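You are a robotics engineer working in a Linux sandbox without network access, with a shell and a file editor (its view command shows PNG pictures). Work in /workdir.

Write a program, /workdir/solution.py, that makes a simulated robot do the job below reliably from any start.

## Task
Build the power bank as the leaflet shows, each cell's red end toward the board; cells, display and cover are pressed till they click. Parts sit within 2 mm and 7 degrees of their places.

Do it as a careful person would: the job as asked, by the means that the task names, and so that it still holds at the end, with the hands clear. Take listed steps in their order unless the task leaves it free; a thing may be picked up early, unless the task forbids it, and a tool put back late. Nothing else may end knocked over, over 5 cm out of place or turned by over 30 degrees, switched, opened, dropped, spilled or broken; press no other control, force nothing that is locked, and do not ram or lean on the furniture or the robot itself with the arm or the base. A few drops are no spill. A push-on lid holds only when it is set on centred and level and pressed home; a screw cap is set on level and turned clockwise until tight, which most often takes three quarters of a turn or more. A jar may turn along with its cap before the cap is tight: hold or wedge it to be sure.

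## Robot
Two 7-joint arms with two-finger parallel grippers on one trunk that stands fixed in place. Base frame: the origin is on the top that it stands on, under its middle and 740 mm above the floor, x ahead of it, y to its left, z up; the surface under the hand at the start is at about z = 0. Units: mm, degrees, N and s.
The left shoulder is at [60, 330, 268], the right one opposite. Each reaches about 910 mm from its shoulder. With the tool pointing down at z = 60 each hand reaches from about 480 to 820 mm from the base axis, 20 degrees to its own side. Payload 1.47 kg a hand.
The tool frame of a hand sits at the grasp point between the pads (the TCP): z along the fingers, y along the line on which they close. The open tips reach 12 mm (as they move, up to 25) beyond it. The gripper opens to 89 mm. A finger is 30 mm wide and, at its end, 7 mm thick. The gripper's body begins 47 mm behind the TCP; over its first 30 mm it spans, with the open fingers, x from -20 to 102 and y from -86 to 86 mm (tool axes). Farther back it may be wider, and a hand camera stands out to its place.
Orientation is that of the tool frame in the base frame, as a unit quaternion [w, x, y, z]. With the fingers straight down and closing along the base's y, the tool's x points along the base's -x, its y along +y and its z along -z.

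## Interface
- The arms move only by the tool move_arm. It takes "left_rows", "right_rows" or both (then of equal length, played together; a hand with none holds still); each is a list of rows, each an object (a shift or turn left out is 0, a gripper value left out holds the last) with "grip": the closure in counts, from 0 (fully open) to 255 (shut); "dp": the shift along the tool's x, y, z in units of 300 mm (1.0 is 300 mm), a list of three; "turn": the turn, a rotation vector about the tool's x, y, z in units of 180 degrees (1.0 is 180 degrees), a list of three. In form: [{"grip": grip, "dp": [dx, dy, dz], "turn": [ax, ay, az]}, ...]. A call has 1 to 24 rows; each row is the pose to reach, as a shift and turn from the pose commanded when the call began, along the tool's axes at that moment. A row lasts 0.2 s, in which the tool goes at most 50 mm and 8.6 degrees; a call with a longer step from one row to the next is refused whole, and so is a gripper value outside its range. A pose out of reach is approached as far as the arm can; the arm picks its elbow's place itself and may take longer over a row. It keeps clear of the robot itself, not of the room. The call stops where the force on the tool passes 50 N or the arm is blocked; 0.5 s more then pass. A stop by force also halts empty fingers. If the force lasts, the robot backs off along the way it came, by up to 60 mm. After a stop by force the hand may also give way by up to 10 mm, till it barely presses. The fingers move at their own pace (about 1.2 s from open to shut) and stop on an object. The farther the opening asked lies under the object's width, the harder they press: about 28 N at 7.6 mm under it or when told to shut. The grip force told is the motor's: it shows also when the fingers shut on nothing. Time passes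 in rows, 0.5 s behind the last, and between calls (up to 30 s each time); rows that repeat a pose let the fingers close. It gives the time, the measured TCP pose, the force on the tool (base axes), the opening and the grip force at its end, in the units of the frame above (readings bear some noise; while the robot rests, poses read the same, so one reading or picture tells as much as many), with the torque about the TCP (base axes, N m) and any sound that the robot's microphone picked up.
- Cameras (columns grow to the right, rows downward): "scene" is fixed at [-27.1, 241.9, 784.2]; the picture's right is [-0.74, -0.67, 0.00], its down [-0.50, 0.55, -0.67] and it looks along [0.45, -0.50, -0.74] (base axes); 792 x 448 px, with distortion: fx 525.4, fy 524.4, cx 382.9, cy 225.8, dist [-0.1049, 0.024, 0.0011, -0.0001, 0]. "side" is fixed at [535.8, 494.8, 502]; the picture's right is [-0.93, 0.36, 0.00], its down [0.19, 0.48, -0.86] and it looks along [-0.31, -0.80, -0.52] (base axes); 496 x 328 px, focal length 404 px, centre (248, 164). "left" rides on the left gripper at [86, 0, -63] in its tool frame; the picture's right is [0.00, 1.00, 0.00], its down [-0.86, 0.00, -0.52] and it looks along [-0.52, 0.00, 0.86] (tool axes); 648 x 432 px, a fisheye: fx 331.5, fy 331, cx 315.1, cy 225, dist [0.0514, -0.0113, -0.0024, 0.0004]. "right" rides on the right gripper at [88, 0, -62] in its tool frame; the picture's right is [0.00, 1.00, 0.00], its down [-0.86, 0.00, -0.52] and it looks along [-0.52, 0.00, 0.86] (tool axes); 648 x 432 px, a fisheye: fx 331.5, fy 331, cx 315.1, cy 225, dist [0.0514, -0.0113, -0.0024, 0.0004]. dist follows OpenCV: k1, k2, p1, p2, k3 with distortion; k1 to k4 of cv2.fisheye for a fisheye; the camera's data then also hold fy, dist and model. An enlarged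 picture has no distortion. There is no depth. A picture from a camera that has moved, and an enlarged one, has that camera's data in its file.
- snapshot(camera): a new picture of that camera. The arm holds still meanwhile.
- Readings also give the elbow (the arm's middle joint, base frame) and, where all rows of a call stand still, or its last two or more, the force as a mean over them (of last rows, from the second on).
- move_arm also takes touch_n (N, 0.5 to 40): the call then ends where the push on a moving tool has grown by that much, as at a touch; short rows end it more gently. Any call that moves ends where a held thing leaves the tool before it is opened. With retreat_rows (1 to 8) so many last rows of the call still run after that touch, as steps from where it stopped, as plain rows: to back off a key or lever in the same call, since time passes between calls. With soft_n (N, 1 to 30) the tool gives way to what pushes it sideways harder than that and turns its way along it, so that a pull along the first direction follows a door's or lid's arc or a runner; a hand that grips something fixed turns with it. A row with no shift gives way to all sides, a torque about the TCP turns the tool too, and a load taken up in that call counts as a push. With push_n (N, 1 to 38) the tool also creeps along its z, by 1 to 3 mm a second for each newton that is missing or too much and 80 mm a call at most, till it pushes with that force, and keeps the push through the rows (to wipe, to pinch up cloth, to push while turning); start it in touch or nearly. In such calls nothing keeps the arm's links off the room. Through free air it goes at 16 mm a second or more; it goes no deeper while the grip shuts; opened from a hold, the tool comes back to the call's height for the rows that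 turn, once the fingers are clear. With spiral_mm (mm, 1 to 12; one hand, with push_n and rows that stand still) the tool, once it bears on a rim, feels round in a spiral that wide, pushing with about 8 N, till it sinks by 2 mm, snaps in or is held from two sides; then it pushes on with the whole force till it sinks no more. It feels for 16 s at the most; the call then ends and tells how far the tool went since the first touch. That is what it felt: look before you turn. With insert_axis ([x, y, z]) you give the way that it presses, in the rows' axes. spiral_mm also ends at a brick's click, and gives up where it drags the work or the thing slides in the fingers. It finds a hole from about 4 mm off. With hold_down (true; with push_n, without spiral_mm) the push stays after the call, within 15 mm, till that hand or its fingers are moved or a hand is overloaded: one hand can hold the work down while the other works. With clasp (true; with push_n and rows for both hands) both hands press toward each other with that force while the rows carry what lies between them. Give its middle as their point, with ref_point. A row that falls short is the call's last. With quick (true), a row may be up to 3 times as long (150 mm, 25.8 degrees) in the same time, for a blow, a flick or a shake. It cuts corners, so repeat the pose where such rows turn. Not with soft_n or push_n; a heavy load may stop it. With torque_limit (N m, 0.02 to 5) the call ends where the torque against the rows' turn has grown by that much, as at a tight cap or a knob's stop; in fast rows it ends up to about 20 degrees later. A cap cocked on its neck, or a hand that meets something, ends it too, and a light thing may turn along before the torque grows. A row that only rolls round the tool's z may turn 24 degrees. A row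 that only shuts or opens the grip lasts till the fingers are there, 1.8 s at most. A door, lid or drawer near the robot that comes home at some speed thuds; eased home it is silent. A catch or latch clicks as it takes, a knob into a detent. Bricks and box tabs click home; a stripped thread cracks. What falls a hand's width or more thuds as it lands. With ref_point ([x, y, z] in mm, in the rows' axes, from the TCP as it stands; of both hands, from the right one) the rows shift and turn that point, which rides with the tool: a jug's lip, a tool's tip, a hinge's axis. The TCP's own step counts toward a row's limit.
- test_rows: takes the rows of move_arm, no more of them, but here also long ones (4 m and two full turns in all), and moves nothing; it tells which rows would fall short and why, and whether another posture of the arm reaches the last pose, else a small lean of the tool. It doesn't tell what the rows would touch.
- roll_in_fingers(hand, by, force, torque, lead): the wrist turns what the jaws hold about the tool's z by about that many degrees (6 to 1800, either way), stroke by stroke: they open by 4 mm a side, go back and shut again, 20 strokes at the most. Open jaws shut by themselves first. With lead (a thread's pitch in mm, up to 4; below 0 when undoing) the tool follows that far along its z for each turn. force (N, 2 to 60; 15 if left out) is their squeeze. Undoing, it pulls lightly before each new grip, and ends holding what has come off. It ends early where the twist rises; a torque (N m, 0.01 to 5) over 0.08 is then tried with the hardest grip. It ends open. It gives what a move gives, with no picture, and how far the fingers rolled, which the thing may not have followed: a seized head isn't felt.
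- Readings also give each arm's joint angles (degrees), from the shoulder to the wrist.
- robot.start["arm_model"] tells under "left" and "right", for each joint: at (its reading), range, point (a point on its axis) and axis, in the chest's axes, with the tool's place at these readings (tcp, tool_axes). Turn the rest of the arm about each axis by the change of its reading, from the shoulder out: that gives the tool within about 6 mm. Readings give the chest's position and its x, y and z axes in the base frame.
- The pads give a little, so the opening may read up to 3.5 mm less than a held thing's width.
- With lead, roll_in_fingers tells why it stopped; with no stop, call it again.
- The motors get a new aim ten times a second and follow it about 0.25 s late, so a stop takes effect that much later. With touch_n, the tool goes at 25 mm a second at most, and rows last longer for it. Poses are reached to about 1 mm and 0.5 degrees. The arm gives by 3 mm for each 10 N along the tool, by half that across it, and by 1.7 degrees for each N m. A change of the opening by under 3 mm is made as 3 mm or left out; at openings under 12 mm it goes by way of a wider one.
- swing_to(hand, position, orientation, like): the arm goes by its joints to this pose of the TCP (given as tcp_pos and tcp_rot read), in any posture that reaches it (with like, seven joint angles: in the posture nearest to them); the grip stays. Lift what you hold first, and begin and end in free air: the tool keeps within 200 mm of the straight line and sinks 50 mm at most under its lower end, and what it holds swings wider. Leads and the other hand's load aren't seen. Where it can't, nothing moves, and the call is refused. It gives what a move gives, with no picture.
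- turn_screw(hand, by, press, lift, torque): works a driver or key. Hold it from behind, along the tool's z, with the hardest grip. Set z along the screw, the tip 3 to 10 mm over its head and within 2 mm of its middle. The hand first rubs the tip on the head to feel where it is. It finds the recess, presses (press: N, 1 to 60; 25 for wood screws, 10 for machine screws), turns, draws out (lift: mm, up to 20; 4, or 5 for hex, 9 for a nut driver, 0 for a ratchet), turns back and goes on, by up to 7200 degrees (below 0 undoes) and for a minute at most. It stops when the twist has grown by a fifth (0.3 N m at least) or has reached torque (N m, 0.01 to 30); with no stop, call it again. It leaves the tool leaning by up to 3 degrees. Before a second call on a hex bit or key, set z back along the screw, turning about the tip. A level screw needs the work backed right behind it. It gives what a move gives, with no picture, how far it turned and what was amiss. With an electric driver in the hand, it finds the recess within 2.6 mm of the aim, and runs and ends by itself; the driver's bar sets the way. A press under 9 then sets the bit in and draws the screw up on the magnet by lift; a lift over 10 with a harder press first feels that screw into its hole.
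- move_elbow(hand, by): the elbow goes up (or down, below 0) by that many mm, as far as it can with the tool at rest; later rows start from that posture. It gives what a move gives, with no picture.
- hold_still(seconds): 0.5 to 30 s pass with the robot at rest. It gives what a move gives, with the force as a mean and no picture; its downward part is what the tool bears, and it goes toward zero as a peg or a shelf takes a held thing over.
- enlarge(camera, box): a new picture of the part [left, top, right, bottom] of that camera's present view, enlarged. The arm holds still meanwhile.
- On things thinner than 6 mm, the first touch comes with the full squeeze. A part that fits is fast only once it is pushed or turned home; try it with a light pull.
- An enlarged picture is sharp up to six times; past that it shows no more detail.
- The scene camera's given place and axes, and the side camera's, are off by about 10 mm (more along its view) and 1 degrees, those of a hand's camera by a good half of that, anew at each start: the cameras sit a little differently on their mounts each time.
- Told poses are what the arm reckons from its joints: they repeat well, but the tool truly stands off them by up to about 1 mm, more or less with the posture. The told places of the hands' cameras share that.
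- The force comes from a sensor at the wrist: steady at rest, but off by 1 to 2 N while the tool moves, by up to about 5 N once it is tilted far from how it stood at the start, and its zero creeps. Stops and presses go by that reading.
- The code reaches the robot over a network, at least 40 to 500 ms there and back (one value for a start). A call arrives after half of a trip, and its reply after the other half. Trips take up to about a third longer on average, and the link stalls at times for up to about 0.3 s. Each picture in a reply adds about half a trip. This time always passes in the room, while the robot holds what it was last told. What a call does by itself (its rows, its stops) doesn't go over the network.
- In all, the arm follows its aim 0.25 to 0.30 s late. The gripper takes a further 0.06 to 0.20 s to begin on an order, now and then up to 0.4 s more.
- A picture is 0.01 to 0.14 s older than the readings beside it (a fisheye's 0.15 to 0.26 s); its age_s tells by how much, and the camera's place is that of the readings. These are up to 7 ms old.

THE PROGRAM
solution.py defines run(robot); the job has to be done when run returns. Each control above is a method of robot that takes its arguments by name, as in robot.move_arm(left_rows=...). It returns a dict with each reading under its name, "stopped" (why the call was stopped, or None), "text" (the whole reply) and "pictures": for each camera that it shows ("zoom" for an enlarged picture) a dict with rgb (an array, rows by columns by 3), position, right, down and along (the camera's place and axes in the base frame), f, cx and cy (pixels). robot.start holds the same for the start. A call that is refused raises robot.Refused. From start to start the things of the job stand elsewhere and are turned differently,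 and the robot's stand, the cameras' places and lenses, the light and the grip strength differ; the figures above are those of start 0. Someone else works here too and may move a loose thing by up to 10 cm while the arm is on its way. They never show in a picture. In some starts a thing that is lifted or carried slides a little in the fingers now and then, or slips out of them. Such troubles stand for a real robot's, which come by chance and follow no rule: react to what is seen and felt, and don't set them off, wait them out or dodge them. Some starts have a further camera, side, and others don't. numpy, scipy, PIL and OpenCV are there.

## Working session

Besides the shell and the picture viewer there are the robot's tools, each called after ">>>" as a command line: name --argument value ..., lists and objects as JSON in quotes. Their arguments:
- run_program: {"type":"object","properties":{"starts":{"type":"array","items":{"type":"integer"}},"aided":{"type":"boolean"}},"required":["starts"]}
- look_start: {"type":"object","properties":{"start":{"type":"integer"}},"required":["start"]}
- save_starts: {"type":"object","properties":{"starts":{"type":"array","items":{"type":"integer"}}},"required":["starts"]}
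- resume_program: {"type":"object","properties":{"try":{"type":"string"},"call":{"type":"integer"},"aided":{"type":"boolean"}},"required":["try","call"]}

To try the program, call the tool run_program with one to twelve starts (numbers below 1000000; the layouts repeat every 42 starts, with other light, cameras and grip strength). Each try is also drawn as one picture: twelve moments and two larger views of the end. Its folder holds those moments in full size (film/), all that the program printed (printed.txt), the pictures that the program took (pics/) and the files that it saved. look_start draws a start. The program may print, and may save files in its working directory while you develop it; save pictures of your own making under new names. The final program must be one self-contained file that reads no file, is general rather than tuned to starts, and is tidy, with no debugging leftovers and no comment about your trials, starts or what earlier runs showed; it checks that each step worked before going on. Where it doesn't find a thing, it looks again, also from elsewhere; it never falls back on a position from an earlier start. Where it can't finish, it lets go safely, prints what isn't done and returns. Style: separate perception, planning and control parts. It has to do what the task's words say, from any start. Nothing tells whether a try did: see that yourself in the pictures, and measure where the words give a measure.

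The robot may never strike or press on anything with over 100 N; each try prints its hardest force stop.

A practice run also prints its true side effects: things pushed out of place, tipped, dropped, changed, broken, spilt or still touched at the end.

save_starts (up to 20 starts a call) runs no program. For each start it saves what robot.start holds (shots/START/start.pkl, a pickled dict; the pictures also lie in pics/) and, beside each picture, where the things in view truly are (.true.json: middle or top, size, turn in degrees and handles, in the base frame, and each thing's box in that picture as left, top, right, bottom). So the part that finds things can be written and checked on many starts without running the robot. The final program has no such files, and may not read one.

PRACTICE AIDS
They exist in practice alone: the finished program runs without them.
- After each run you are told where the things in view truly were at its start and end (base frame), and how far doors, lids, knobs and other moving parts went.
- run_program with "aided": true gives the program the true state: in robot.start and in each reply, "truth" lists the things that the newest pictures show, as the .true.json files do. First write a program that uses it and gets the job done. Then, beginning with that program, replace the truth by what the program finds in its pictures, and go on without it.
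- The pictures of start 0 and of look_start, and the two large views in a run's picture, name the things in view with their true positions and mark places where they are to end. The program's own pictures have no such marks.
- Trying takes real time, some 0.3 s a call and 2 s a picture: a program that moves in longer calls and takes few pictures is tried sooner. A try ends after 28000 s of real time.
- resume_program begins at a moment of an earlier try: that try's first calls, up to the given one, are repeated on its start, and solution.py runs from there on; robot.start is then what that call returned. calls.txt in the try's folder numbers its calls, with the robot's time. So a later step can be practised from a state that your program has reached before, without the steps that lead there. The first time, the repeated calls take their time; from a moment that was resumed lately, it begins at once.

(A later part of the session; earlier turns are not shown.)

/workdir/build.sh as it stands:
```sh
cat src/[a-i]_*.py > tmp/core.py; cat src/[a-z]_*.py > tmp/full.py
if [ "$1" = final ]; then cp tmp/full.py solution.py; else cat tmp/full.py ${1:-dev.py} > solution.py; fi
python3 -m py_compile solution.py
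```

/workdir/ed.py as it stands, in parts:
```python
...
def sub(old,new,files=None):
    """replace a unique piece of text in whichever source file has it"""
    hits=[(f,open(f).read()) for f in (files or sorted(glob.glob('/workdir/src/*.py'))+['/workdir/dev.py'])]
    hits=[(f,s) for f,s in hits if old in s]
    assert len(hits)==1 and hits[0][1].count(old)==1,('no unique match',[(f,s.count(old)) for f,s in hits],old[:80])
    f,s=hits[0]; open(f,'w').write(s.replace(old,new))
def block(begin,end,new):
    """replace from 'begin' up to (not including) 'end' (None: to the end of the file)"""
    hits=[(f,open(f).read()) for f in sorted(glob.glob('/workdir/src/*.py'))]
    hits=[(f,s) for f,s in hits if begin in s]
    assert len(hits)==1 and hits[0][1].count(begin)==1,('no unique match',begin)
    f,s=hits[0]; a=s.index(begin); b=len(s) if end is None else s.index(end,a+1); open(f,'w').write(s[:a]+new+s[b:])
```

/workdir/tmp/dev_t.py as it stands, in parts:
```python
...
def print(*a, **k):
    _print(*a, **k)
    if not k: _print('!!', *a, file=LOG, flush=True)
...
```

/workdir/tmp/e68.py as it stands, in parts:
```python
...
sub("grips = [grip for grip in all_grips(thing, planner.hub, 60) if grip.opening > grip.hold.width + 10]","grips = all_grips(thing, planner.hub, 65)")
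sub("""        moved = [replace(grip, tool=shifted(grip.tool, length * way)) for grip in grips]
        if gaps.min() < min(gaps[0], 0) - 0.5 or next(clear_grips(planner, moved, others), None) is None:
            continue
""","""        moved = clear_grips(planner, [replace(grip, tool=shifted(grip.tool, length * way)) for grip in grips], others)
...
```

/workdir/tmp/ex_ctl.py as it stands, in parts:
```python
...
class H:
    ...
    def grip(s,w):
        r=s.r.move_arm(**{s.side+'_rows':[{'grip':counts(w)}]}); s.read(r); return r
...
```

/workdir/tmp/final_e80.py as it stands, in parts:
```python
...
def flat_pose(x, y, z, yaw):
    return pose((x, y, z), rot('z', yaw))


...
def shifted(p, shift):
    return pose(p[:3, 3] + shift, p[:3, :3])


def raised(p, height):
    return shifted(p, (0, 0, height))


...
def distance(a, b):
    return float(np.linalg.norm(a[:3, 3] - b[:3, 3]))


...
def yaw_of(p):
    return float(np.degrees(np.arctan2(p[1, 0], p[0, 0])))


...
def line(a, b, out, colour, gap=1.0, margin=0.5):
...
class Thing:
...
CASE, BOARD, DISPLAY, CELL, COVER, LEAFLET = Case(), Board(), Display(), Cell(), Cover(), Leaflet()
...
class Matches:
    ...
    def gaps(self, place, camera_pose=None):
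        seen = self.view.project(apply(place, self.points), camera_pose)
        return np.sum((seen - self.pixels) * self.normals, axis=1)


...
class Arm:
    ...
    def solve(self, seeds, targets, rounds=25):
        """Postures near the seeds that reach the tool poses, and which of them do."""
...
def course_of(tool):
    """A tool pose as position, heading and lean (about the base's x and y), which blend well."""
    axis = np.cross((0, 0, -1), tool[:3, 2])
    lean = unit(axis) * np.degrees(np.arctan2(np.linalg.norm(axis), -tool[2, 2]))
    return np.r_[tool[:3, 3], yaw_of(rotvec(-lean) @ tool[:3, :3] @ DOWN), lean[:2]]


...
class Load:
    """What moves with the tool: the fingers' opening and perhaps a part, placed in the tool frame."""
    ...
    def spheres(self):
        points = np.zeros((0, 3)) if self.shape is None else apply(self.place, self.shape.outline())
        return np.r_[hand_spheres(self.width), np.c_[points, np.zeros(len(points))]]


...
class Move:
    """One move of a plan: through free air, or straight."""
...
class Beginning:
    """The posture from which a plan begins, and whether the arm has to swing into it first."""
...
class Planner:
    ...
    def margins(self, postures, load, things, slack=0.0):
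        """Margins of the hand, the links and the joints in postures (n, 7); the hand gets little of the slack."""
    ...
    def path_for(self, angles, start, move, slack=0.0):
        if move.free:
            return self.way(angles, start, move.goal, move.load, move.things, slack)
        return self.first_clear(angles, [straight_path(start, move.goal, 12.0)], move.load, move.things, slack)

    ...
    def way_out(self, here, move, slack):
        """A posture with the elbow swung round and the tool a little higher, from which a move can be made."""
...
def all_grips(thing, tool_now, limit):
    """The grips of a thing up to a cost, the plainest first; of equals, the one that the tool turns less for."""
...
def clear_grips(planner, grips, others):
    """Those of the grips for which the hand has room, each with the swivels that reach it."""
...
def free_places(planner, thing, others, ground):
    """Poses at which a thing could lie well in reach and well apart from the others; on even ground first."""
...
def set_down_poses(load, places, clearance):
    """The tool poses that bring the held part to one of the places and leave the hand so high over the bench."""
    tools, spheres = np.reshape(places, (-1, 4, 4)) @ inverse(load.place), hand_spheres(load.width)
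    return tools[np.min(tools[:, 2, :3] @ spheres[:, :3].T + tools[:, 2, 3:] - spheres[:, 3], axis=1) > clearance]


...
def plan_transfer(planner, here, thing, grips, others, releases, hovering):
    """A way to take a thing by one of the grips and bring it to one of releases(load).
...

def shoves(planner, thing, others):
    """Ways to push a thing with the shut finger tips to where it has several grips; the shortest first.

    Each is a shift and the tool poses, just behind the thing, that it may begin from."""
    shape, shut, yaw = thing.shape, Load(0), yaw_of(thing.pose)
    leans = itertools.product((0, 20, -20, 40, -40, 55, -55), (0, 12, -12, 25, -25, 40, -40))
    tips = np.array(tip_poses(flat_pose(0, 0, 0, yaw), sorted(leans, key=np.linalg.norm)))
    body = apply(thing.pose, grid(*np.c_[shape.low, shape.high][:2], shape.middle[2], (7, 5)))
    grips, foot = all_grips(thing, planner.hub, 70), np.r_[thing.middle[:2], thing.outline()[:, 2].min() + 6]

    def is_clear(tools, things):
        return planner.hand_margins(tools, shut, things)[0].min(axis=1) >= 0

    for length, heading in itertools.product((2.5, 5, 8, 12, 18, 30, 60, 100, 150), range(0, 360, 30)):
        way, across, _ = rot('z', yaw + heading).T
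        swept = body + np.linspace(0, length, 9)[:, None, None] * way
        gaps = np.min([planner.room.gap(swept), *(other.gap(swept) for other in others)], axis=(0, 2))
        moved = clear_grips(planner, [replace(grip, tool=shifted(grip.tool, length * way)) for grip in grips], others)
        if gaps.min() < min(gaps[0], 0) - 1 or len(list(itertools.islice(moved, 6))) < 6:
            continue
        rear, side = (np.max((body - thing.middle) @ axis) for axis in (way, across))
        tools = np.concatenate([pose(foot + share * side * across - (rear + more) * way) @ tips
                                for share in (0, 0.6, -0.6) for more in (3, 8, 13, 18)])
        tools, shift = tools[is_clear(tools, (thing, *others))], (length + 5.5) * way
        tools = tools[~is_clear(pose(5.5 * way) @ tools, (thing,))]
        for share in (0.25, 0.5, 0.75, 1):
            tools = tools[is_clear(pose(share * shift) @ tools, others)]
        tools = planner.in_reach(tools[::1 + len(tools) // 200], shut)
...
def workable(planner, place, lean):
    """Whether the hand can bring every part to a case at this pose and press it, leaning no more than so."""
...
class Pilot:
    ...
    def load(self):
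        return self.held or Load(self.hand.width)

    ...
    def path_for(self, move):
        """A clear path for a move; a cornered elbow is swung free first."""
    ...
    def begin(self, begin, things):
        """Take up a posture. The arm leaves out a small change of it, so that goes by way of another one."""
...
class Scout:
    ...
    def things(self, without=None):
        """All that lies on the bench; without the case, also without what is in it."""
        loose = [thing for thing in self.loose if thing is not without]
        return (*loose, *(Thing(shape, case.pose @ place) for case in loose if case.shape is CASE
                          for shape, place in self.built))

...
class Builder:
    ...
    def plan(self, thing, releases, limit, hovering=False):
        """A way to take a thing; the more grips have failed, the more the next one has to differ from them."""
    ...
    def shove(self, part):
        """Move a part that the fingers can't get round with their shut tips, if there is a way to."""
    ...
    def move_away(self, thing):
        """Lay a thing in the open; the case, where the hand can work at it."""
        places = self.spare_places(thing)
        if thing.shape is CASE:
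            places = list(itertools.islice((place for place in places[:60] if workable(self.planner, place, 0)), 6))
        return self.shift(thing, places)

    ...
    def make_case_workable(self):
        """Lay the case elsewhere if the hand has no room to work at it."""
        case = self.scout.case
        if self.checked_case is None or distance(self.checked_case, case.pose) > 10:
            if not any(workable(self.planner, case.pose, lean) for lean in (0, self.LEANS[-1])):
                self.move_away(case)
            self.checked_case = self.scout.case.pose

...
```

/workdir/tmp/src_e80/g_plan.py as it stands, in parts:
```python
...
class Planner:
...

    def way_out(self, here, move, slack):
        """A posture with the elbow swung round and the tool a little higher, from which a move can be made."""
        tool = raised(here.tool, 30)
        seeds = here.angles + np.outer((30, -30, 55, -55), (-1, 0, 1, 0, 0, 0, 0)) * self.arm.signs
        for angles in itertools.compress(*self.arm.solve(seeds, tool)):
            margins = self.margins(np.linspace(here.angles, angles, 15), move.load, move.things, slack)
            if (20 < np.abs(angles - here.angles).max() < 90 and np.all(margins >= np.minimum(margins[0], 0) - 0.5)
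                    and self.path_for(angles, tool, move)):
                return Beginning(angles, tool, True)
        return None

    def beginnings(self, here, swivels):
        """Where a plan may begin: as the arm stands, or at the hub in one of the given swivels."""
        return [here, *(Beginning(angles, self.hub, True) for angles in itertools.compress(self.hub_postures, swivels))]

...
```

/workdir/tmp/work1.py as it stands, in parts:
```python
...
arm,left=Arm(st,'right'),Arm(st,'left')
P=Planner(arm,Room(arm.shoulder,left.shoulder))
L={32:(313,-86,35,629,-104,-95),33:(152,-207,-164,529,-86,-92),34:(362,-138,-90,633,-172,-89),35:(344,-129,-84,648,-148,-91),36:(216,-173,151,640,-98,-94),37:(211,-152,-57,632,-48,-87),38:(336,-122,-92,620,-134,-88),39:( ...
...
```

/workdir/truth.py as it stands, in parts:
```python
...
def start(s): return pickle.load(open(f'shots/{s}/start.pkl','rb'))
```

```bash
cd /workdir && sh build.sh final && cat > tmp/work2.py <<'E'
import sys; sys.path.insert(0,'.'); sys.path.insert(0,'tmp')
from work1 import *
for s in (40,41,33):
    x,y,a,lx,ly,la=L[s]; P.room.leaflet=Thing(LEAFLET,flat_pose(lx,ly,0,la)); c=Thing(CASE,flat_pose(x,y,0,a))
    g=all_grips(c,P.hub,np.inf); cl=list(clear_grips(P,g,()))
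    print(s,'grips',len(g),'clear',len(cl))
    t=time.time()
    for shift,tools in itertools.islice(shoves(P,c,()),4):
        print('   shove',shift.round(1),len(tools),[np.round(course_of(t),0).tolist() for t in tools[:2]],round(time.time()-t,1))
E
OMP_NUM_THREADS=1 timeout 500 python3 tmp/work2.py; python3 - <<'E'
import json,glob
for s in (40,41):
    T={}
    for f in glob.glob(f'/workdir/shots/{s}/pics/*.true.json'):
        d=json.load(open(f))
        for t in (d if isinstance(d,list) else d.get('things',d)): T[(t['name'],str(t.get('middle')))]=t
    for k,t in T.items(): print(s,{a:b for a,b in t.items() if a not in('box','handles')})
E
```

```text
40 grips 252 clear 0
   shove [ 7.7 15.7  0. ] 12 [[271.0, -470.0, 34.0, -86.0, -40.0, -3.0], [272.0, -469.0, 35.0, -120.0, -30.0, 29.0]] 1.8
   shove [-1.2 17.5  0. ] 12 [[358.0, -466.0, 35.0, 150.0, -31.0, -6.0], [344.0, -467.0, 35.0, -142.0, -32.0, 1.0]] 3.0
   shove [-9.8 14.5  0. ] 12 [[430.0, -468.0, 35.0, -114.0, -23.0, -2.0], [433.0, -468.0, 35.0, -58.0, -23.0, -1.0]] 4.0
   shove [19.5 13.1  0. ] 12 [[248.0, -460.0, 35.0, -144.0, -21.0, 9.0], [248.0, -449.0, 35.0, -22.0, -15.0, 28.0]] 5.1
41 grips 252 clear 38
   shove [ 3.1 -7.4 -0. ] 12 [[101.0, -67.0, 33.0, 120.0, -1.0, 44.0], [97.0, -67.0, 35.0, 87.0, 22.0, 23.0]] 2.0
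   shove [ 6.4 -4.8 -0. ] 12 [[59.0, -106.0, 31.0, 83.0, -1.0, -12.0], [81.0, -69.0, 34.0, 83.0, 20.0, -2.0]] 3.5
   shove [ 7.9 -1.  -0. ] 12 [[69.0, -100.0, 30.0, 113.0, 0.0, 0.0], [67.0, -100.0, 31.0, 83.0, 1.0, 12.0]] 5.0
   shove [7.4 3.1 0. ] 12 [[101.0, -175.0, 35.0, -155.0, -19.0, 13.0], [100.0, -170.0, 35.0, -166.0, -10.0, -45.0]] 6.5
33 grips 252 clear 44
   shove [-7.7 -2.2 -0. ] 12 [[243.0, -170.0, 33.0, 9.0, -35.0, -27.0], [239.0, -182.0, 34.0, 16.0, -6.0, 19.0]] 1.9
   shove [-5.6 -5.8 -0. ] 12 [[217.0, -142.0, 31.0, -134.0, -8.0, -9.0], [214.0, -142.0, 31.0, 136.0, -9.0, 8.0]] 3.7
   shove [-1.9 -7.8 -0. ] 12 [[220.0, -154.0, 30.0, 16.0, 0.0, 0.0], [219.0, -153.0, 31.0, 46.0, 8.0, 9.0]] 5.3
   shove [ 2.2 -7.7 -0. ] 12 [[147.0, -175.0, 35.0, -70.0, 11.0, 30.0], [144.0, -177.0, 35.0, 72.0, -35.0, 22.0]] 6.9
40 {'name': 'power bank case', 'centre': [349.0, -436.0, 7.0], 'size': [178.0, 47.0, 13.0], 'yaw': -176.0, 'tilt': 0, 'foot_top_z': [0.0, 13.0]}
40 {'name': 'charger board', 'centre': [318.0, 87.0, 14.0], 'size': [25.0, 36.0, 7.0], 'yaw': -110.0, 'tilt': 0, 'foot_top_z': [10.0, 17.0]}
40 {'name': 'purple cell', 'centre': [160.0, -272.0, 9.0], 'size': [65.0, 18.0, 18.0], 'yaw': -166.0, 'tilt': 0, 'foot_top_z': [0.0, 18.0]}
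40 {'name': 'charge display', 'centre': [387.0, 62.0, 14.0], 'size': [12.0, 24.0, 8.0], 'yaw': -110.0, 'tilt': 0, 'foot_top_z': [10.0, 18.0]}
40 {'name': 'power bank cover', 'centre': [466.0, -140.0, 10.0], 'size': [178.0, 47.0, 13.0], 'yaw': -89.0, 'tilt': 0, 'foot_top_z': [3.0, 16.0]}
40 {'name': 'cell mat', 'centre': [399.0, -323.0, 4.0], 'size': [90.0, 190.0, 8.0], 'yaw': -90.0, 'tilt': 0, 'foot_top_z': [0.0, 8.0]}
40 {'name': 'black work mat', 'centre': [416.0, -141.0, 2.0], 'size': [210.0, 180.0, 3.0], 'yaw': -89.0, 'tilt': 0, 'foot_top_z': [0.0, 3.0]}
40 {'name': 'power bank leaflet', 'centre': [630.0, -106.0, 133.0], 'size': [420.0, 193.0, 265.0], 'yaw': -88.0, 'tilt': 0, 'foot_top_z': [0.0, 265.0]}
40 {'name': 'small parts mat', 'centre': [350.0, 75.0, 5.0], 'size': [80.0, 150.0, 10.0], 'yaw': -110.0, 'tilt': 0, 'foot_top_z': [0.0, 10.0]}
40 {'name': 'scrap tray', 'centre': [399.0, 213.0, 11.0], 'size': [100.0, 130.0, 22.0], 'yaw': -90.0, 'tilt': 0, 'foot_top_z': [0.0, 22.0]}
41 {'name': 'power bank case', 'centre': [130.0, -161.0, 7.0], 'size': [178.0, 47.0, 13.0], 'yaw': -67.0, 'tilt': 0, 'foot_top_z': [0.0, 13.0]}
41 {'name': 'charger board', 'centre': [180.0, 55.0, 14.0], 'size': [25.0, 36.0, 7.0], 'yaw': -95.0, 'tilt': 0, 'foot_top_z': [10.0, 17.0]}
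41 {'name': 'purple cell', 'centre': [386.0, -262.0, 9.0], 'size': [65.0, 18.0, 18.0], 'yaw': 169.0, 'tilt': 0, 'foot_top_z': [0.0, 18.0]}
41 {'name': 'charge display', 'centre': [254.0, 48.0, 14.0], 'size': [12.0, 24.0, 8.0], 'yaw': -95.0, 'tilt': 0, 'foot_top_z': [10.0, 18.0]}
41 {'name': 'power bank cover', 'centre': [354.0, -138.0, 10.0], 'size': [178.0, 47.0, 13.0], 'yaw': -90.0, 'tilt': 0, 'foot_top_z': [3.0, 16.0]}
41 {'name': 'power bank leaflet', 'centre': [539.0, -107.0, 133.0], 'size': [420.0, 193.0, 265.0], 'yaw': -91.0, 'tilt': 0, 'foot_top_z': [0.0, 265.0]}
41 {'name': 'black work mat', 'centre': [304.0, -138.0, 2.0], 'size': [210.0, 180.0, 3.0], 'yaw': -90.0, 'tilt': 0, 'foot_top_z': [0.0, 3.0]}
41 {'name': 'small parts mat', 'centre': [214.0, 52.0, 5.0], 'size': [80.0, 150.0, 10.0], 'yaw': -95.0, 'tilt': 0, 'foot_top_z': [0.0, 10.0]}
41 {'name': 'cell mat', 'centre': [299.0, -323.0, 4.0], 'size': [90.0, 190.0, 8.0], 'yaw': -90.0, 'tilt': 0, 'foot_top_z': [0.0, 8.0]}
41 {'name': 'scrap tray', 'centre': [299.0, 213.0, 11.0], 'size': [100.0, 130.0, 22.0], 'yaw': -90.0, 'tilt': 0, 'foot_top_z': [0.0, 22.0]}
```

```bash
cd /workdir && cat src/i_hand.py
```

```text
# ======================================================================== control

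class Trouble(Exception):
    """Something didn't go as planned; the step begins again with a fresh look, at the thing if one is named."""

    def __init__(self, message, thing=None, weight=1):
        super().__init__(message)
        self.thing, self.weight = thing, weight


class NoWay(Trouble):
    def __init__(self):
        super().__init__('there is no clear way')


class Hand:
    """One hand with its camera: its last readings, its moves and its pictures."""

    def __init__(self, robot, side):
        self.robot, self.side = robot, side
        self.camera, self.clicks, self.settled = Camera(), 0, True
        self._read(robot.start)
        self.lens = View(robot.snapshot(camera=side)['pictures'][side], self.camera)
        self.mount = inverse(self.pose) @ self.lens.told

    def _read(self, reply):
        w, x, y, z = reply[self.side + '_tcp_rot']
        self.pose = pose(reply[self.side + '_tcp_pos'], Rotation.from_quat((x, y, z, w)).as_matrix())
        self.angles = np.array(reply[self.side + '_joint angles'], float)
        self.force = np.array(reply[self.side + '_wrist_force'], float)
        self.width, self.stopped = reply[self.side + '_width'], reply['stopped']
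        self.clicks += any(word in str(reply.get('heard')) for word in ('snap', 'click'))

    def _call(self, control, **arguments):
        self.settled = False
        try:
            self._read(control(**arguments))
        except self.robot.Refused as refusal:
            raise Trouble(f'the robot refused a move: {refusal}') from None

    def _rows(self, rows, **options):
        self._call(self.robot.move_arm, **{self.side + '_rows': rows}, **options)

    def run(self, path, **options):
        """Go along tool poses that begin at the present one; tells whether nothing stopped the hand."""
        for first in range(1, len(path), 24):
            goals = path[first:first + 24]
            steps = [difference(self.pose, goal) for goal in goals]
            self._rows([{'dp': (step[:3] / 300).tolist(), 'turn': (step[3:] / 180).tolist()} for step in steps],
                       **options)
            if self.stopped or distance(self.pose, goals[-1]) > 8 or angle_between(self.pose, goals[-1]) > 4:
                return False
        return True

    def set_width(self, width):
        self._rows([{'grip': int(np.clip(round(255 * (1 - width / OPEN)), 0, 255))}])

    def swing(self, tool, angles):
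        x, y, z, w = Rotation.from_matrix(tool[:3, :3]).as_quat().tolist()
        self._call(self.robot.swing_to, hand=self.side, position=tool[:3, 3].tolist(),
                   orientation=[w, x, y, z], like=angles.tolist())

    def settle(self):
        if not self.settled:
            self._call(self.robot.hold_still, seconds=0.5)
            self.settled = True

    def _view(self, picture):
        view, half, tip = View(picture, self.camera), self.width / 2, tip_reach(self.width)
        for sign in (-1, 1):
            for inner, outer, low, high in ((1.2, 13, -40, tip + 1), (1.2, 36, -60, tip - 30)):
                ys = sorted((sign * (half + inner), sign * (half + outer)))
                view.blockers.append((self.pose, (-16.5, ys[0], low), (16.5, ys[1], high)))
        view.blockers.append((self.pose, (-21, -60, -120), (21, 60, -44)))
        return view

    def snapshot(self):
        self.settle()
        return self._view(self.robot.snapshot(camera=self.side)['pictures'][self.side])

    def zoom(self, points, margin=6.0):
        """An enlarged picture round some points, which has 'margin' mm to spare; None if they're out of view."""
        self.settle()
        eye = nudged(self.pose @ self.mount, self.camera.error)
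        pixels = self.lens.project(points, eye)
        spare = margin * self.lens.focal[0] / np.linalg.norm(np.mean(points, axis=0) - eye[:3, 3])
        low, high = np.maximum(pixels.min(axis=0) - spare, 0), np.minimum(pixels.max(axis=0) + spare, self.lens.size)
        if np.any(high - low < 8):
            return None
        size = np.minimum(max(108, *(high - low)), self.lens.size)
        corner = np.clip((low + high - size) / 2, 0, self.lens.size - size)
        box = np.r_[corner, corner + size].tolist()
        return self._view(self.robot.enlarge(camera=self.side, box=box)['pictures']['zoom'])


def park(hand, arm):
    """Raise the hand that isn't needed and swing it out to its own side."""
    begin = course_of(hand.pose)
    away = begin[:2] - arm.shoulder[:2]
    bearing, goal = np.degrees(np.arctan2(away[1], away[0])), 25.0
    courses = [begin, np.r_[begin[:2] - 40 * unit(away), max(begin[2], 380), begin[3:]]]
    for share in (0.33, 0.67, 1):
        turn = share * (goal - bearing)
        radius = (1 - share) * (np.linalg.norm(away) - 40) + share * 330
        place = arm.shoulder + rot('z', bearing + turn) @ (radius, 0, 0)
        courses.append(np.r_[place[:2], 400, begin[3] + turn, 0, 0])
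    return hand.run(path_through(courses))


class Pilot:
    """Moves the working hand along planned ways and knows what it holds."""
    PIECE = 10     # rows after which the arm's posture is checked
    SLACK = 5.0    # how much of the planner's margins may be used up on the way

    def __init__(self, hand, planner):
        self.hand, self.planner = hand, planner
        self.held = None

    @property
    def load(self):
        return self.held or Load(self.hand.width)

    @property
    def carried(self):
        return Thing(self.held.shape, self.hand.pose @ self.held.place)

    @property
    def here(self):
        return Beginning(self.hand.angles, self.hand.pose)

    def make(self, move):
        """Make a move piece by piece, and plan anew if the arm takes a posture from which the rest isn't clear."""
        path = None
        for _ in range(40):
            if path is None or not self.is_clear(path, move.things):
                path = self.path_for(move)
            self.follow(path[:self.PIECE + 1])
            path = path[self.PIECE:]
            if len(path) < 2:
                return
        raise NoWay()

    def is_clear(self, path, things=()):
        return self.planner.first_clear(self.hand.angles, [path], self.load, things, self.SLACK) is not None

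    def path_for(self, move):
        """A clear path for a move; a cornered elbow is swung free first."""
        hand, planner = self.hand, self.planner
        for _ in range(2):
            for slack in (0, self.SLACK):
                found = planner.path_for(hand.angles, hand.pose, move, slack)
                if found:
                    return found[0]
            way_out = move.free and planner.way_out(self.here, move, self.SLACK)
            if not way_out:
                break
            hand.swing(way_out.tool, way_out.angles)
            self.check_hold()
        raise NoWay()

    def follow(self, path):
        arrived = self.hand.run(path)
        self.check_hold()
        if not arrived:
            raise Trouble(self.hand.stopped or 'the arm fell short')

    def slide(self, goal, stride):
        """Go straight to a pose so near that the planner's margins cover the way."""
        self.follow(straight_path(self.hand.pose, goal, stride))

    def begin(self, begin, things):
        """Take up a posture. The arm leaves out a small change of it, so that goes by way of another one."""
        hand = self.hand
        if begin.swing:
            try:
                self.make(Move(raised(begin.tool, 50), self.load, things, free=True))
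            except NoWay:
                self.make(Move(begin.tool, self.load, things, free=True))
            if np.abs(hand.angles - begin.angles).max() < 20:
                hand.swing(hand.pose, max(self.planner.hub_postures[:3], key=lambda to: abs(to[2] - hand.angles[2])))
            hand.swing(begin.tool, begin.angles)
            self.check_hold()

    def go_to_any(self, goals, things):
        """Go through free air to the first of these tool poses that can be reached; tells whether one could."""
        moves = [Move(goal, self.load, things, free=True) for goal in goals]
        for _ in range(3):
            found = self.planner.first_possible(self.here, moves)
            if found is None:
                break
            begin, index = found
            try:
                self.begin(begin, things)
                self.make(moves.pop(index))
                return True
            except NoWay:
                continue
        return False

    def open_to(self, width, things):
        """Move the empty fingers; where they have no room for that, over the middle of the bench."""
        if abs(self.hand.width - width) > 1.5:
            if self.planner.hand_margins(self.hand.pose, Load(width), things)[0].min() < -1:
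                self.make(Move(self.planner.hub, self.load, things, free=True))
            self.hand.set_width(width)

    def feel_to(self, goal, force, stride=2.0):
        """Go straight toward a pose until something is touched; tells how many mm are left."""
        self.hand.run(straight_path(self.hand.pose, goal, stride), touch_n=force)
        self.check_hold()
        return distance(self.hand.pose, goal) if self.hand.stopped else 0.0

    def back_off(self, length=45.0):
        """Draw the hand back as far as the arm has room: along the fingers if it is empty, else straight up."""
        tool = self.hand.pose
        path = straight_path(tool, raised(tool, length) if self.held else nudged(tool, (0, 0, -length, 0, 0, 0)), 8.0)
        while len(path) > 1 and not self.is_clear(path):
            path = path[:-1]
        self.follow(path)

    def holds(self, width):
        return -3.5 < self.hand.width - width < 2.0

    def close_on(self, thing, grip):
        """From near the hover pose: go down round the thing and shut the fingers on it."""
        hand = self.hand
        if abs(hand.width - grip.opening) > 1.5:
            hand.set_width(grip.opening)
        self.follow(path_through(courses_through(hand.pose, *map(grip.back, APPROACH)), 12.0))
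        if self.feel_to(grip.tool, 4.0, 2.5) > 2.5:
            raise Trouble(f'the fingers met something on the way to the {thing.shape.name}', thing)
        reached = hand.pose
        hand.set_width(grip.hold.width - 9)
        if not self.holds(grip.hold.width):
            shut = hand.width
            hand.set_width(grip.opening)
            raise Trouble(f'the fingers shut at {shut:.0f} mm, not on the {thing.shape.name}', thing)
        short = difference(reached, grip.tool)[:3] * (1, 0, 1)
        self.held = Load(grip.hold.width, thing.shape, shifted(grip.place, short))

    def check_hold(self):
        if self.held and not self.holds(self.held.width):
            lost, self.held = self.carried, None
            raise Trouble(f'the {lost.shape.name} slipped out of the fingers', lost)

    def let_go(self):
        """Open the fingers a little and draw them back; gives the thing as it was left."""
        thing = self.carried
        self.hand.set_width(release_width(self.held.width))
        self.held = None
        self.back_off()
        return thing
```

```bash
cd /workdir && tail -12 runs/066_start40/calls.txt | cut -c1-220; cat dev.py | head -60
```

```text
950 2099.4 s move_arm
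951 2102.1 s move_arm
952 2104.8 s move_arm
953 2107.7 s move_arm
954 2110.2 s move_arm
955 2114.1 s move_arm
956 2115.6 s move_arm
957 2117.3 s move_arm
958 2119.4 s move_arm
959 2121.8 s move_arm
960 2123.0 s hold_still
961 2123.2 s enlarge


# ---- development logging
import pickle, time, traceback, sys
np.set_printoptions(precision=1, suppress=True, linewidth=200)
LOG, FITS, CALLS = open('log.txt', 'w'), [], [0, -1]
def log(*a): print(*a, file=LOG, flush=True)
def ps(p): return '(%.1f %.1f %.1f | %.1f %.1f %.1f)' % (*p[:3, 3], *Rotation.from_matrix(p[:3, :3]).as_euler('xyz', degrees=True))
_print = print
def print(*a, **k):
    _print(*a, **k)
    if not k: _print('!!', *a, file=LOG, flush=True)
class Spy:
    def __init__(s, r): s.r, s.start, s.Refused = r, r.start, r.Refused
    def __getattr__(s, n):
        def f(**k):
            CALLS[0] += 1; CALLS[1] += n in ('snapshot', 'enlarge')
            r = getattr(s.r, n)(**k)
            if n in ('move_arm', 'swing_to', 'hold_still'):
                rows = k.get('right_rows') or []
                log('  #%d %s' % (CALLS[0], n), len(rows), {a: b for a, b in k.items() if a.endswith('_n')}, 'grip %s' % rows[0]['grip'] if rows and 'grip' in rows[0] else '',
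                    np.array(r['right_tcp_pos']), 'w', r['right_width'], 'F', np.array(r['right_wrist_force']), r.get('heard') or '', (r['stopped'] or '')[:75].replace('(right hand): the force on the tool changed by as much as was asked','TOUCH')[:60], np.round(r['right_joint angles']).astype(int) if len(rows) > 8 or n == 'swing_to' else '', k.get('like', '') and np.round(k['like']))
            return r
        return f
SCOUT, _si = [], Scout.__init__
def _init(s, p): _si(s, p); SCOUT.append(s)
Scout.__init__ = _init
_hv = Hand._view
def _view(self, picture):
    v = _hv(self, picture); v.call, v.tool, v.width = CALLS[1], self.pose, self.width
    v.meta = {k: x for k, x in picture.items() if k != 'rgb'}
    if v.model: log('  snapshot p%d' % v.call, ps(self.pose))
    return v
Hand._view = _view
_locate = locate
def locate(view, shape, guess, span, turn, spread=None, axis=2):
    f = _locate(view, shape, guess, span, turn, spread, axis); who = sys._getframe(1).f_code.co_name; who = sys._getframe(3).f_code.co_name if who == 'plainest' else who
    if view is not None:
        FITS.append(dict(content=[(s.name, p) for s, p in SCOUT[0].built], call=view.call, meta=view.meta, tool=view.tool, width=view.width, error=view.camera.error.copy(), blockers=view.blockers, shape=shape.name, variant2=(*Board.fallen, *Display.fallen, shape).index(shape),
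                         guess=guess, span=span, turn=turn, spread=spread, axis=axis, pose=f.pose, q=f.quality, n=f.count, who=who))
    log('  fit p%s %s %s span %d q %.2f n %d' % (getattr(view, 'call', None), who, shape.name, span, f.quality, f.count), ps(f.pose), 'd', difference(guess, f.pose))
    return f
_cal = calibrate
def calibrate(camera, sightings):
    r = _cal(camera, sightings); log('calibrated', len(sightings), np.round(camera.error, 2).tolist(), r is not None and ps(r)); return r
def traced(cls, name, show=lambda s, a, r: ''):
    f = getattr(cls, name)
    def g(s, *a, **k):
        t = time.process_time(); log('>', name, *[x.name if isinstance(x, Shape) else x.shape.name + ps(x.pose) for x in a if isinstance(x, (Shape, Thing))])
        r = f(s, *a, **k); log('<', name, '%.1fs' % (time.process_time() - t), show(s, a, r)); return r
    setattr(cls, name, g)
traced(Builder, 'plan', lambda s, a, r: r and 'cost %.0f open %.1f swing %s %s' % (r.grip.cost, r.grip.opening, r.begin.swing, ps(r.grip.tool)))
for n in ('fetch', 'place', 'press_home', 'lay_down', 'shift'): traced(Builder, n)
traced(Scout, 'review')
traced(Scout, 'sweep', lambda s, a, r: 'leaflet %.2f %s' % (s.leaflet_score, s.planner.room.leaflet and ps(s.planner.room.leaflet.pose)))
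_ro = Builder.rests_on
def rests_on(s, part, seat):
    r = _ro(s, part, seat); d = difference(s.scout.case.pose @ seat, part.pose)
    if np.linalg.norm(d[:3]) < 20: log('rests_on', part.shape.name, d, r)
    return r
```

View /workdir/runs/066_start40/film.png

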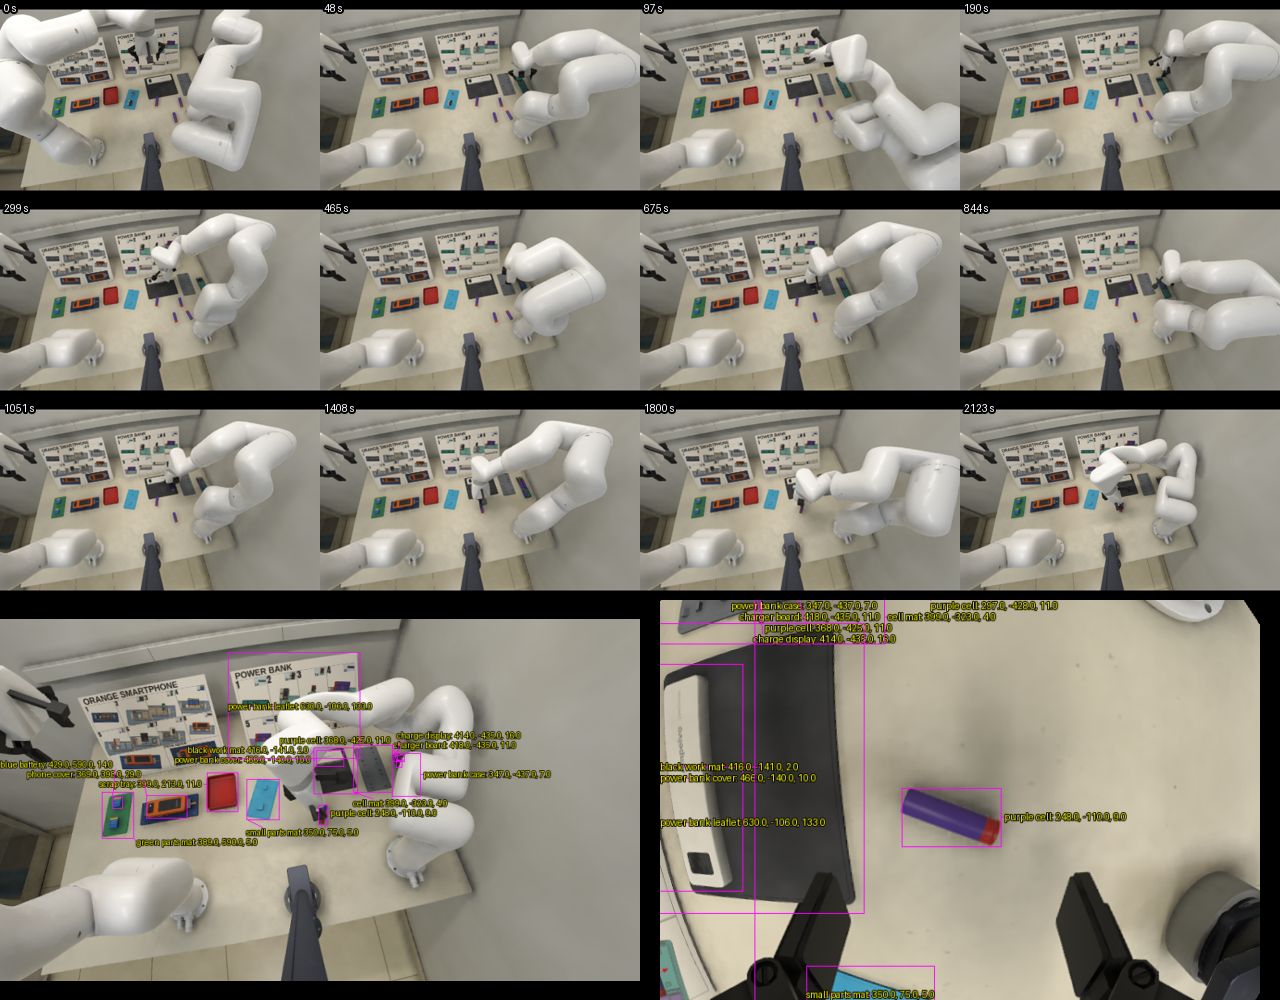

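```bash
cd /workdir && cat > solution.py <<'E'
def run(robot):
    print({k: robot.start[k] for k in ('right_joint angles', 'right_tcp_pos', 'right_tcp_rot', 'right_width', 'right_elbow')})
E
```

```text
(no output)
```

>>> resume_program --try "066_start40" --call 960

```text
start 40: the program ran to its end; ended at 2123 s after 0 calls; force stops 0; side effects: none; picture: runs/069_start40/film.png
truly, at the start (base frame, mm): power bank case middle [349.0, -436.0, 7.0], turned -176.0 degrees; charger board middle [318.0, 87.0, 14.0], turned -110.0 degrees; purple cell middle [163.0, -179.0, 9.0], turned 1.0 degrees; purple cell middle [294.0, -89.0, 11.0], turned -19.0 degrees; purple cell middle [259.0, -242.0, 9.0], turned -2.0 degrees; purple cell middle [160.0, -272.0, 9.0], turned -166.0 degrees; charge display middle [387.0, 62.0, 14.0], turned -110.0 degrees; power bank cover middle [466.0, -140.0, 10.0], turned -89.0 degrees; cell mat middle [399.0, -323.0, 4.0], turned -90.0 degrees; black work mat middle [416.0, -141.0, 2.0], turned -89.0 degrees; power bank leaflet middle [630.0, -106.0, 133.0], turned -88.0 degrees; small parts mat middle [350.0, 75.0, 5.0], turned -110.0 degrees; scrap tray middle [399.0, 213.0, 11.0], turned -90.0 degrees
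truly, at the end (base frame, mm): power bank case middle [347.0, -437.0, 7.0], turned -178.0 degrees; charger board middle [418.0, -435.0, 11.0], turned -178.0 degrees; purple cell middle [248.0, -110.0, 9.0], turned -22.0 degrees; purple cell middle [297.0, -428.0, 11.0], turned -177.0 degrees; purple cell middle [368.0, -425.0, 11.0], turned -178.0 degrees; purple cell middle [368.0, -447.0, 11.0], turned -179.0 degrees; charge display middle [414.0, -435.0, 16.0], turned -178.0 degrees; power bank cover middle [466.0, -140.0, 10.0], turned -88.0 degrees; black work mat middle [416.0, -141.0, 2.0], turned -88.0 degrees; small parts mat middle [350.0, 75.0, 5.0], turned -110.0 degrees; cell mat middle [399.0, -323.0, 4.0], turned -90.0 degrees; scrap tray middle [399.0, 213.0, 11.0], turned -90.0 degrees; phone cover middle [369.0, 398.0, 29.0], turned -90.0 degrees; power bank leaflet middle [630.0, -106.0, 133.0], turned -88.0 degrees; blue battery middle [429.0, 590.0, 14.0], turned -90.0 degrees; green parts mat middle [389.0, 590.0, 5.0], turned -90.0 degrees
{'right_joint angles': [-27.0, 83.3, 105.1, 137.9, -65.8, 113.1, -154.5], 'right_tcp_pos': [246.9, -93.0, 111.3], 'right_tcp_rot': [-0.123, -0.691, 0.702, -0.121], 'right_width': 88.8, 'right_elbow': [341.0, -415.9, 316.1]}
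```

```bash
cd /workdir && cp tmp/final_e80.py solution.py
```

```text
(no output)
```

```bash
cd /workdir && cat > tmp/corner1.py <<'E'
import sys; sys.path.insert(0,'.'); sys.path.insert(0,'tmp')
from work1 import *
np.set_printoptions(precision=1,suppress=True,linewidth=200)
x,y,a,lx,ly,la=L[40]; P.room.leaflet=Thing(LEAFLET,flat_pose(lx,ly,0,la))
q=np.array([-27.0, 83.3, 105.1, 137.9, -65.8, 113.1, -154.5]); tool=arm.tools(q[None])[0]
print(course_of(tool), arm.limits.T, arm.signs)
print('hub',np.array(P.hub_postures))
load=Load(88.8); n=len(load.spheres())
m=P.margins(q[None],load,())[0]; print('hand',m[:n].min(),'walls',m[n:n+12],'own',m[n+12:-8].min(),'joints',m[-8:])
here=Beginning(q,tool)
for goal in (raised(P.hub,50),P.hub,raised(tool,40)):
    mv=Move(goal,load,(),True)
    print([P.path_for(q,tool,mv,s) is not None for s in (0,5)], P.way_out(here,mv,5) is not None)
tl=raised(tool,30)
seeds = q + np.outer((30, -30, 55, -55,-80,-110), (-1, 0, 1, 0, 0, 0, 0)) * arm.signs
A,ok=arm.solve(seeds,tl)
for aa,o in zip(A,ok):
    mg=P.margins(np.linspace(q,aa,15),load,(),5)
    print(aa,o,np.abs(aa-q).max().round(),(mg-np.minimum(mg[0],0)).min().round(1),P.path_for(aa,tl,Move(raised(P.hub,50),load,(),True)) is not None)
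for hp in P.hub_postures:
    qs=np.linspace(q,hp,25); mg=P.margins(qs,load,(),5); T=arm.tools(qs)
    print('to hub',(mg-np.minimum(mg[0],0)).min().round(1),T[:,2,3].min().round(),np.abs(hp-q).max().round())
E
OMP_NUM_THREADS=1 timeout 500 python3 tmp/corner1.py
```

```text
[246.9 -92.8 110.9  89.  -19.9   0.4] [[-175. -116. -175.   -3. -175.  -95. -175.]
 [ 175.  118.  175.  181.  175.  178.  175.]] [1. 1. 1. 1. 1. 1. 1.]
hub [[ 30.5  -2.6  15.1 143.2   1.1  39.3  -0.8]
 [ 65.5  -2.7 -20.1 143.2  -1.4  39.3   1.1]
 [ -4.7  -3.9  50.3 143.2   4.7  39.4  -3.5]
 [100.7  -4.3 -55.4 143.2  -5.6  39.4   4.2]
 [-36.  -15.8  82.  142.3  23.5  42.4 -17.7]]
hand 85.04398128731147 walls [150.2 131.5 112.   92.4  18.5   2.6   6.3  19.6 107.6 163.3 244.1 243.8] own 70.57974181717452 joints [141.   27.7  62.9  39.1 102.2  57.9  12.5  68.7]
[False, False] False
[False, False] False
[True, True] False
[ -29.4   73.4  107.9  136.6  -58.5  108.3 -158.1] True 10.0 3.2 False
[ -28.8   75.   108.2  136.5  -59.1  109.6 -157.4] True 8.0 4.2 False
[ -37.8   51.3  107.   138.9  -48.1   90.8 -169.1] True 32.0 -6.0 False
[ -34.7   59.   106.8  138.1  -52.1   96.6 -165. ] True 24.0 -2.2 False
[  3.4 -20.   53.7 143.4   5.   65.4 141.3] True 296.0 3.8 True
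[ 56.7 -11.7   1.9 143.2 -10.4  66.1 155.2] True 310.0 -34.2 True
to hub -48.3 -3.0 154.0
to hub -76.5 -26.0 156.0
to hub -9.9 38.0 151.0
to hub -91.3 -33.0 161.0
to hub -1.8 84.0 137.0
```

```bash
cd /workdir && cat > tmp/work3.py <<'E'
import sys; sys.path.insert(0,'.'); sys.path.insert(0,'tmp')
from work1 import *
class G:
    def evenness(s,p): return 1.0
for s,dy,extra in ((41,0,[(COVER,354,-138,3,-90),(CELL,386,-262,9,169)]),(40,12,[(COVER,466,-140,3,-89),(CELL,163,-179,9,1),(CELL,294,-89,11,-19),(CELL,259,-242,9,-2),(CELL,160,-272,9,-166)]),(40,30,[(COVER,466,-140,3,-89),(CELL,163,-179,9,1),(CELL,294,-89,11,-19),(CELL,259,-242,9,-2),(CELL,160,-272,9,-166)])):
    x,y,a,lx,ly,la=L[s]; P.room.leaflet=Thing(LEAFLET,flat_pose(lx,ly,0,la)); c=Thing(CASE,flat_pose(x,y+dy,0,a))
    others=tuple(Thing(k,flat_pose(*v)) for k,*v in extra)
    t=time.time(); places=free_places(P,c,others,G()); ok=[i for i,p in enumerate(places[:60]) if workable(P,p,0)]
    print(s,dy,'workable here',[int(workable(P,c.pose,l)) for l in (0,10,20,30)],'places',len(places),'ok',ok[:8],round(time.time()-t,1))
    pl=[places[i] for i in ok[:6]]
    print([ (*p[:2,3].round().tolist(),round(yaw_of(p))) for p in pl])
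    g=all_grips(c,P.hub,np.inf); print('clear',len(list(clear_grips(P,g,others))))
    t=time.time(); plan=plan_transfer(P,Beginning(P.hub_postures[0],P.hub),c,g,others,lambda load:set_down_poses(load,pl,1.2),False)
    print(plan and (plan.grip.cost,course_of(plan.grip.tool).round(),plan.begin.swing),round(time.time()-t,1))
E
OMP_NUM_THREADS=1 timeout 550 python3 tmp/work3.py; grep -n "class Ground" -A32 src/e_find.py
```

```text
41 0 workable here [0, 0, 0, 0] places 112 ok [0, 1, 2, 3, 4, 5, 6, 7] 30.5
[(180.0, -70.0, -97), (220.0, -90.0, -67), (240.0, -110.0, -67), (180.0, -70.0, -127), (220.0, -90.0, -37), (220.0, -90.0, -97)]
clear 38
(np.float64(12.0), array([ 130., -160.,   29.,  113.,  -18.,   -8.]), True) 0.7
40 12 workable here [0, 0, 0, 0] places 153 ok [0, 1, 2, 3, 4, 5, 6, 7] 31.3
[(340.0, -330.0, -176), (360.0, -330.0, -176), (340.0, -330.0, -146), (360.0, -330.0, -146), (340.0, -310.0, -176), (360.0, -310.0, -176)]
clear 32
(np.float64(27.0), array([ 399., -421.,   26.,    4.,    0.,    0.]), True) 1.4
40 30 workable here [1, 1, 1, 1] places 153 ok [0, 1, 2, 3, 4, 5, 6, 7] 31.7
[(340.0, -330.0, -176), (360.0, -330.0, -176), (340.0, -330.0, -146), (360.0, -330.0, -146), (340.0, -310.0, -176), (360.0, -310.0, -176)]
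clear 228
(np.float64(0.0), array([ 349., -406.,   26., -176.,    0.,    0.]), True) 0.4
83:class Ground:
84-    """Where the wide pictures have shown the bare bench, and where the dark mat."""
85-
86-    def __init__(self):
87-        self.plain = np.zeros((2, *TintMap.GRID.shape[:2]), bool)
88-
89-    def add(self, tint_map):
90-        self.plain |= [tint_map.layer('light', 0) > 0.7, tint_map.layer('dark', 0) > 0.45]
91-
92-    def evenness(self, points):
93-        """The share of these points that lie on one of the two."""
94-        cells = np.round((points[:, :2] - TintMap.GRID[0, 0]) / TintMap.STEP).astype(int)
95-        return self.plain[:, cells[:, 0], cells[:, 1]].mean(axis=1).max() if len(points) else 1.0
96-
97-
98-def apart(points, things):
99-    """Which points lie neither over nor under any of the things."""
100-    gaps = [thing.gap(np.c_[points[:, :2], np.full(len(points), thing.middle[2])]) for thing in things]
101-    return np.min([np.full(len(points), np.inf), *gaps], axis=0) > 2
102-
103-
104-def on_top(view, shape, guess, things):
105-    """A guess brought nearer along the line of sight, until it lies on the solid things and not within them."""
106-    solid, half = [thing for thing in things if thing.shape is not CASE], shape.middle[2] - shape.low[2]
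107-    for place in (guess, *(grounded(view, shape, guess, height) for height in range(8, 25, 2))):
108-        if all(thing.gap(apply(place, shape.middle)) > half - 2 for thing in solid):
109-            return place
110-    return guess
```

```bash
cd /workdir && cat > tmp/e81.py <<'E'
from ed import *
sub('''def shoves(planner, thing, others):
    """Ways to push a thing with the shut finger tips to where it has several grips; the shortest first.
''','''def has_grips(planner, grips, others):
    """Whether the hand has room for several of the grips."""
    return len(list(itertools.islice(clear_grips(planner, grips, others), 6))) == 6


def shoves(planner, thing, others):
    """Ways to push a thing with the shut finger tips to where it has several grips; short and square ones first.
''')
sub('''    for length, heading in itertools.product((2.5, 5, 8, 12, 18, 30, 60, 100, 150), range(0, 360, 30)):
''','''    headings = sorted(range(0, 360, 30), key=lambda heading: heading % 90 > 0)
    for length, heading in itertools.product((2.5, 5, 8, 12, 18, 30, 60, 100, 150), headings):
''')
sub('''        moved = clear_grips(planner, [replace(grip, tool=shifted(grip.tool, length * way)) for grip in grips], others)
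        if gaps.min() < min(gaps[0], 0) - 1 or len(list(itertools.islice(moved, 6))) < 6:
''','''        moved = [replace(grip, tool=shifted(grip.tool, length * way)) for grip in grips]
        if gaps.min() < min(gaps[0], 0) - 1 or not has_grips(planner, moved, others):
''')
sub('''        """Lay the case elsewhere if the hand has no room to work at it."""
        case = self.scout.case
        if self.checked_case is None or distance(self.checked_case, case.pose) > 10:
            if not any(workable(self.planner, case.pose, lean) for lean in (0, self.LEANS[-1])):
                self.move_away(case)
''','''        """Lay the case elsewhere if the hand has no room to work at it; with none to take it either, shove it."""
        case, planner = self.scout.case, self.planner
        if self.checked_case is None or distance(self.checked_case, case.pose) > 10:
            if not (any(workable(planner, case.pose, lean) for lean in (0, self.LEANS[-1])) or self.move_away(case)
                    or has_grips(planner, all_grips(case, planner.hub, np.inf), self.scout.things(case))):
                self.shove(case)
''')
block('''    def way_out(self, here, move, slack):''','''    def beginnings(self, here, swivels):''','''    def can_swing(self, start, end, move, slack):
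        """Whether the joints can go straight from one posture to another, with the tool near its straight line."""
        postures = np.linspace(start, end, 25)
        margins, points = self.margins(postures, move.load, move.things, slack), self.arm.tools(postures)[:, :3, 3]
        strays = points - np.linspace(points[0], points[-1], 25)
        return (np.abs(end - start).max() > 20 and np.abs(strays).max() < 120 and strays[:, 2].min() > -45
                and np.all(margins >= np.minimum(margins[0], 0) - 0.5))

    def way_out(self, here, move, slack):
        """A posture to swing into for a move: a little higher with the elbow swung round, or else over the hub."""
        swung = here.angles + np.outer((30, -30, 55, -55), (-1, 0, 1, 0, 0, 0, 0)) * self.arm.signs
        for tool, seeds in ((raised(here.tool, 30), swung), (raised(self.hub, 100), self.hub_postures)):
            for angles in itertools.compress(*self.arm.solve(seeds, tool)):
                if self.can_swing(here.angles, angles, move, slack) and self.path_for(angles, tool, move):
                    return Beginning(angles, tool, True)
        return None

''')
E
cat ed.py; PYTHONPATH=. python3 tmp/e81.py && sh build.sh && grep -n "def beginnings" -B3 -A2 src/g_plan.py src/f_arm.py | head; OMP_NUM_THREADS=1 timeout 500 python3 tmp/corner1.py | sed -n 9,13p
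```

```text
import glob
def sub(old,new,files=None):
    """replace a unique piece of text in whichever source file has it"""
    hits=[(f,open(f).read()) for f in (files or sorted(glob.glob('/workdir/src/*.py'))+['/workdir/dev.py'])]
    hits=[(f,s) for f,s in hits if old in s]
    assert len(hits)==1 and hits[0][1].count(old)==1,('no unique match',[(f,s.count(old)) for f,s in hits],old[:80])
    f,s=hits[0]; open(f,'w').write(s.replace(old,new))
def block(begin,end,new):
    """replace from 'begin' up to (not including) 'end' (None: to the end of the file)"""
    hits=[(f,open(f).read()) for f in sorted(glob.glob('/workdir/src/*.py'))]
    hits=[(f,s) for f,s in hits if begin in s]
    assert len(hits)==1 and hits[0][1].count(begin)==1,('no unique match',begin)
    f,s=hits[0]; a=s.index(begin); b=len(s) if end is None else s.index(end,a+1); open(f,'w').write(s[:a]+new+s[b:])
src/g_plan.py-307-                    return Beginning(angles, tool, True)
src/g_plan.py-308-        return None
src/g_plan.py-309-
src/g_plan.py:310:    def beginnings(self, here, swivels):
src/g_plan.py-311-        """Where a plan may begin: as the arm stands, or at the hub in one of the given swivels."""
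src/g_plan.py-312-        return [here, *(Beginning(angles, self.hub, True) for angles in itertools.compress(self.hub_postures, swivels))]
[False, False] False
[False, False] False
[True, True] False
[ -29.4   73.4  107.9  136.6  -58.5  108.3 -158.1] True 10.0 3.2 False
[ -28.8   75.   108.2  136.5  -59.1  109.6 -157.4] True 8.0 4.2 False
```

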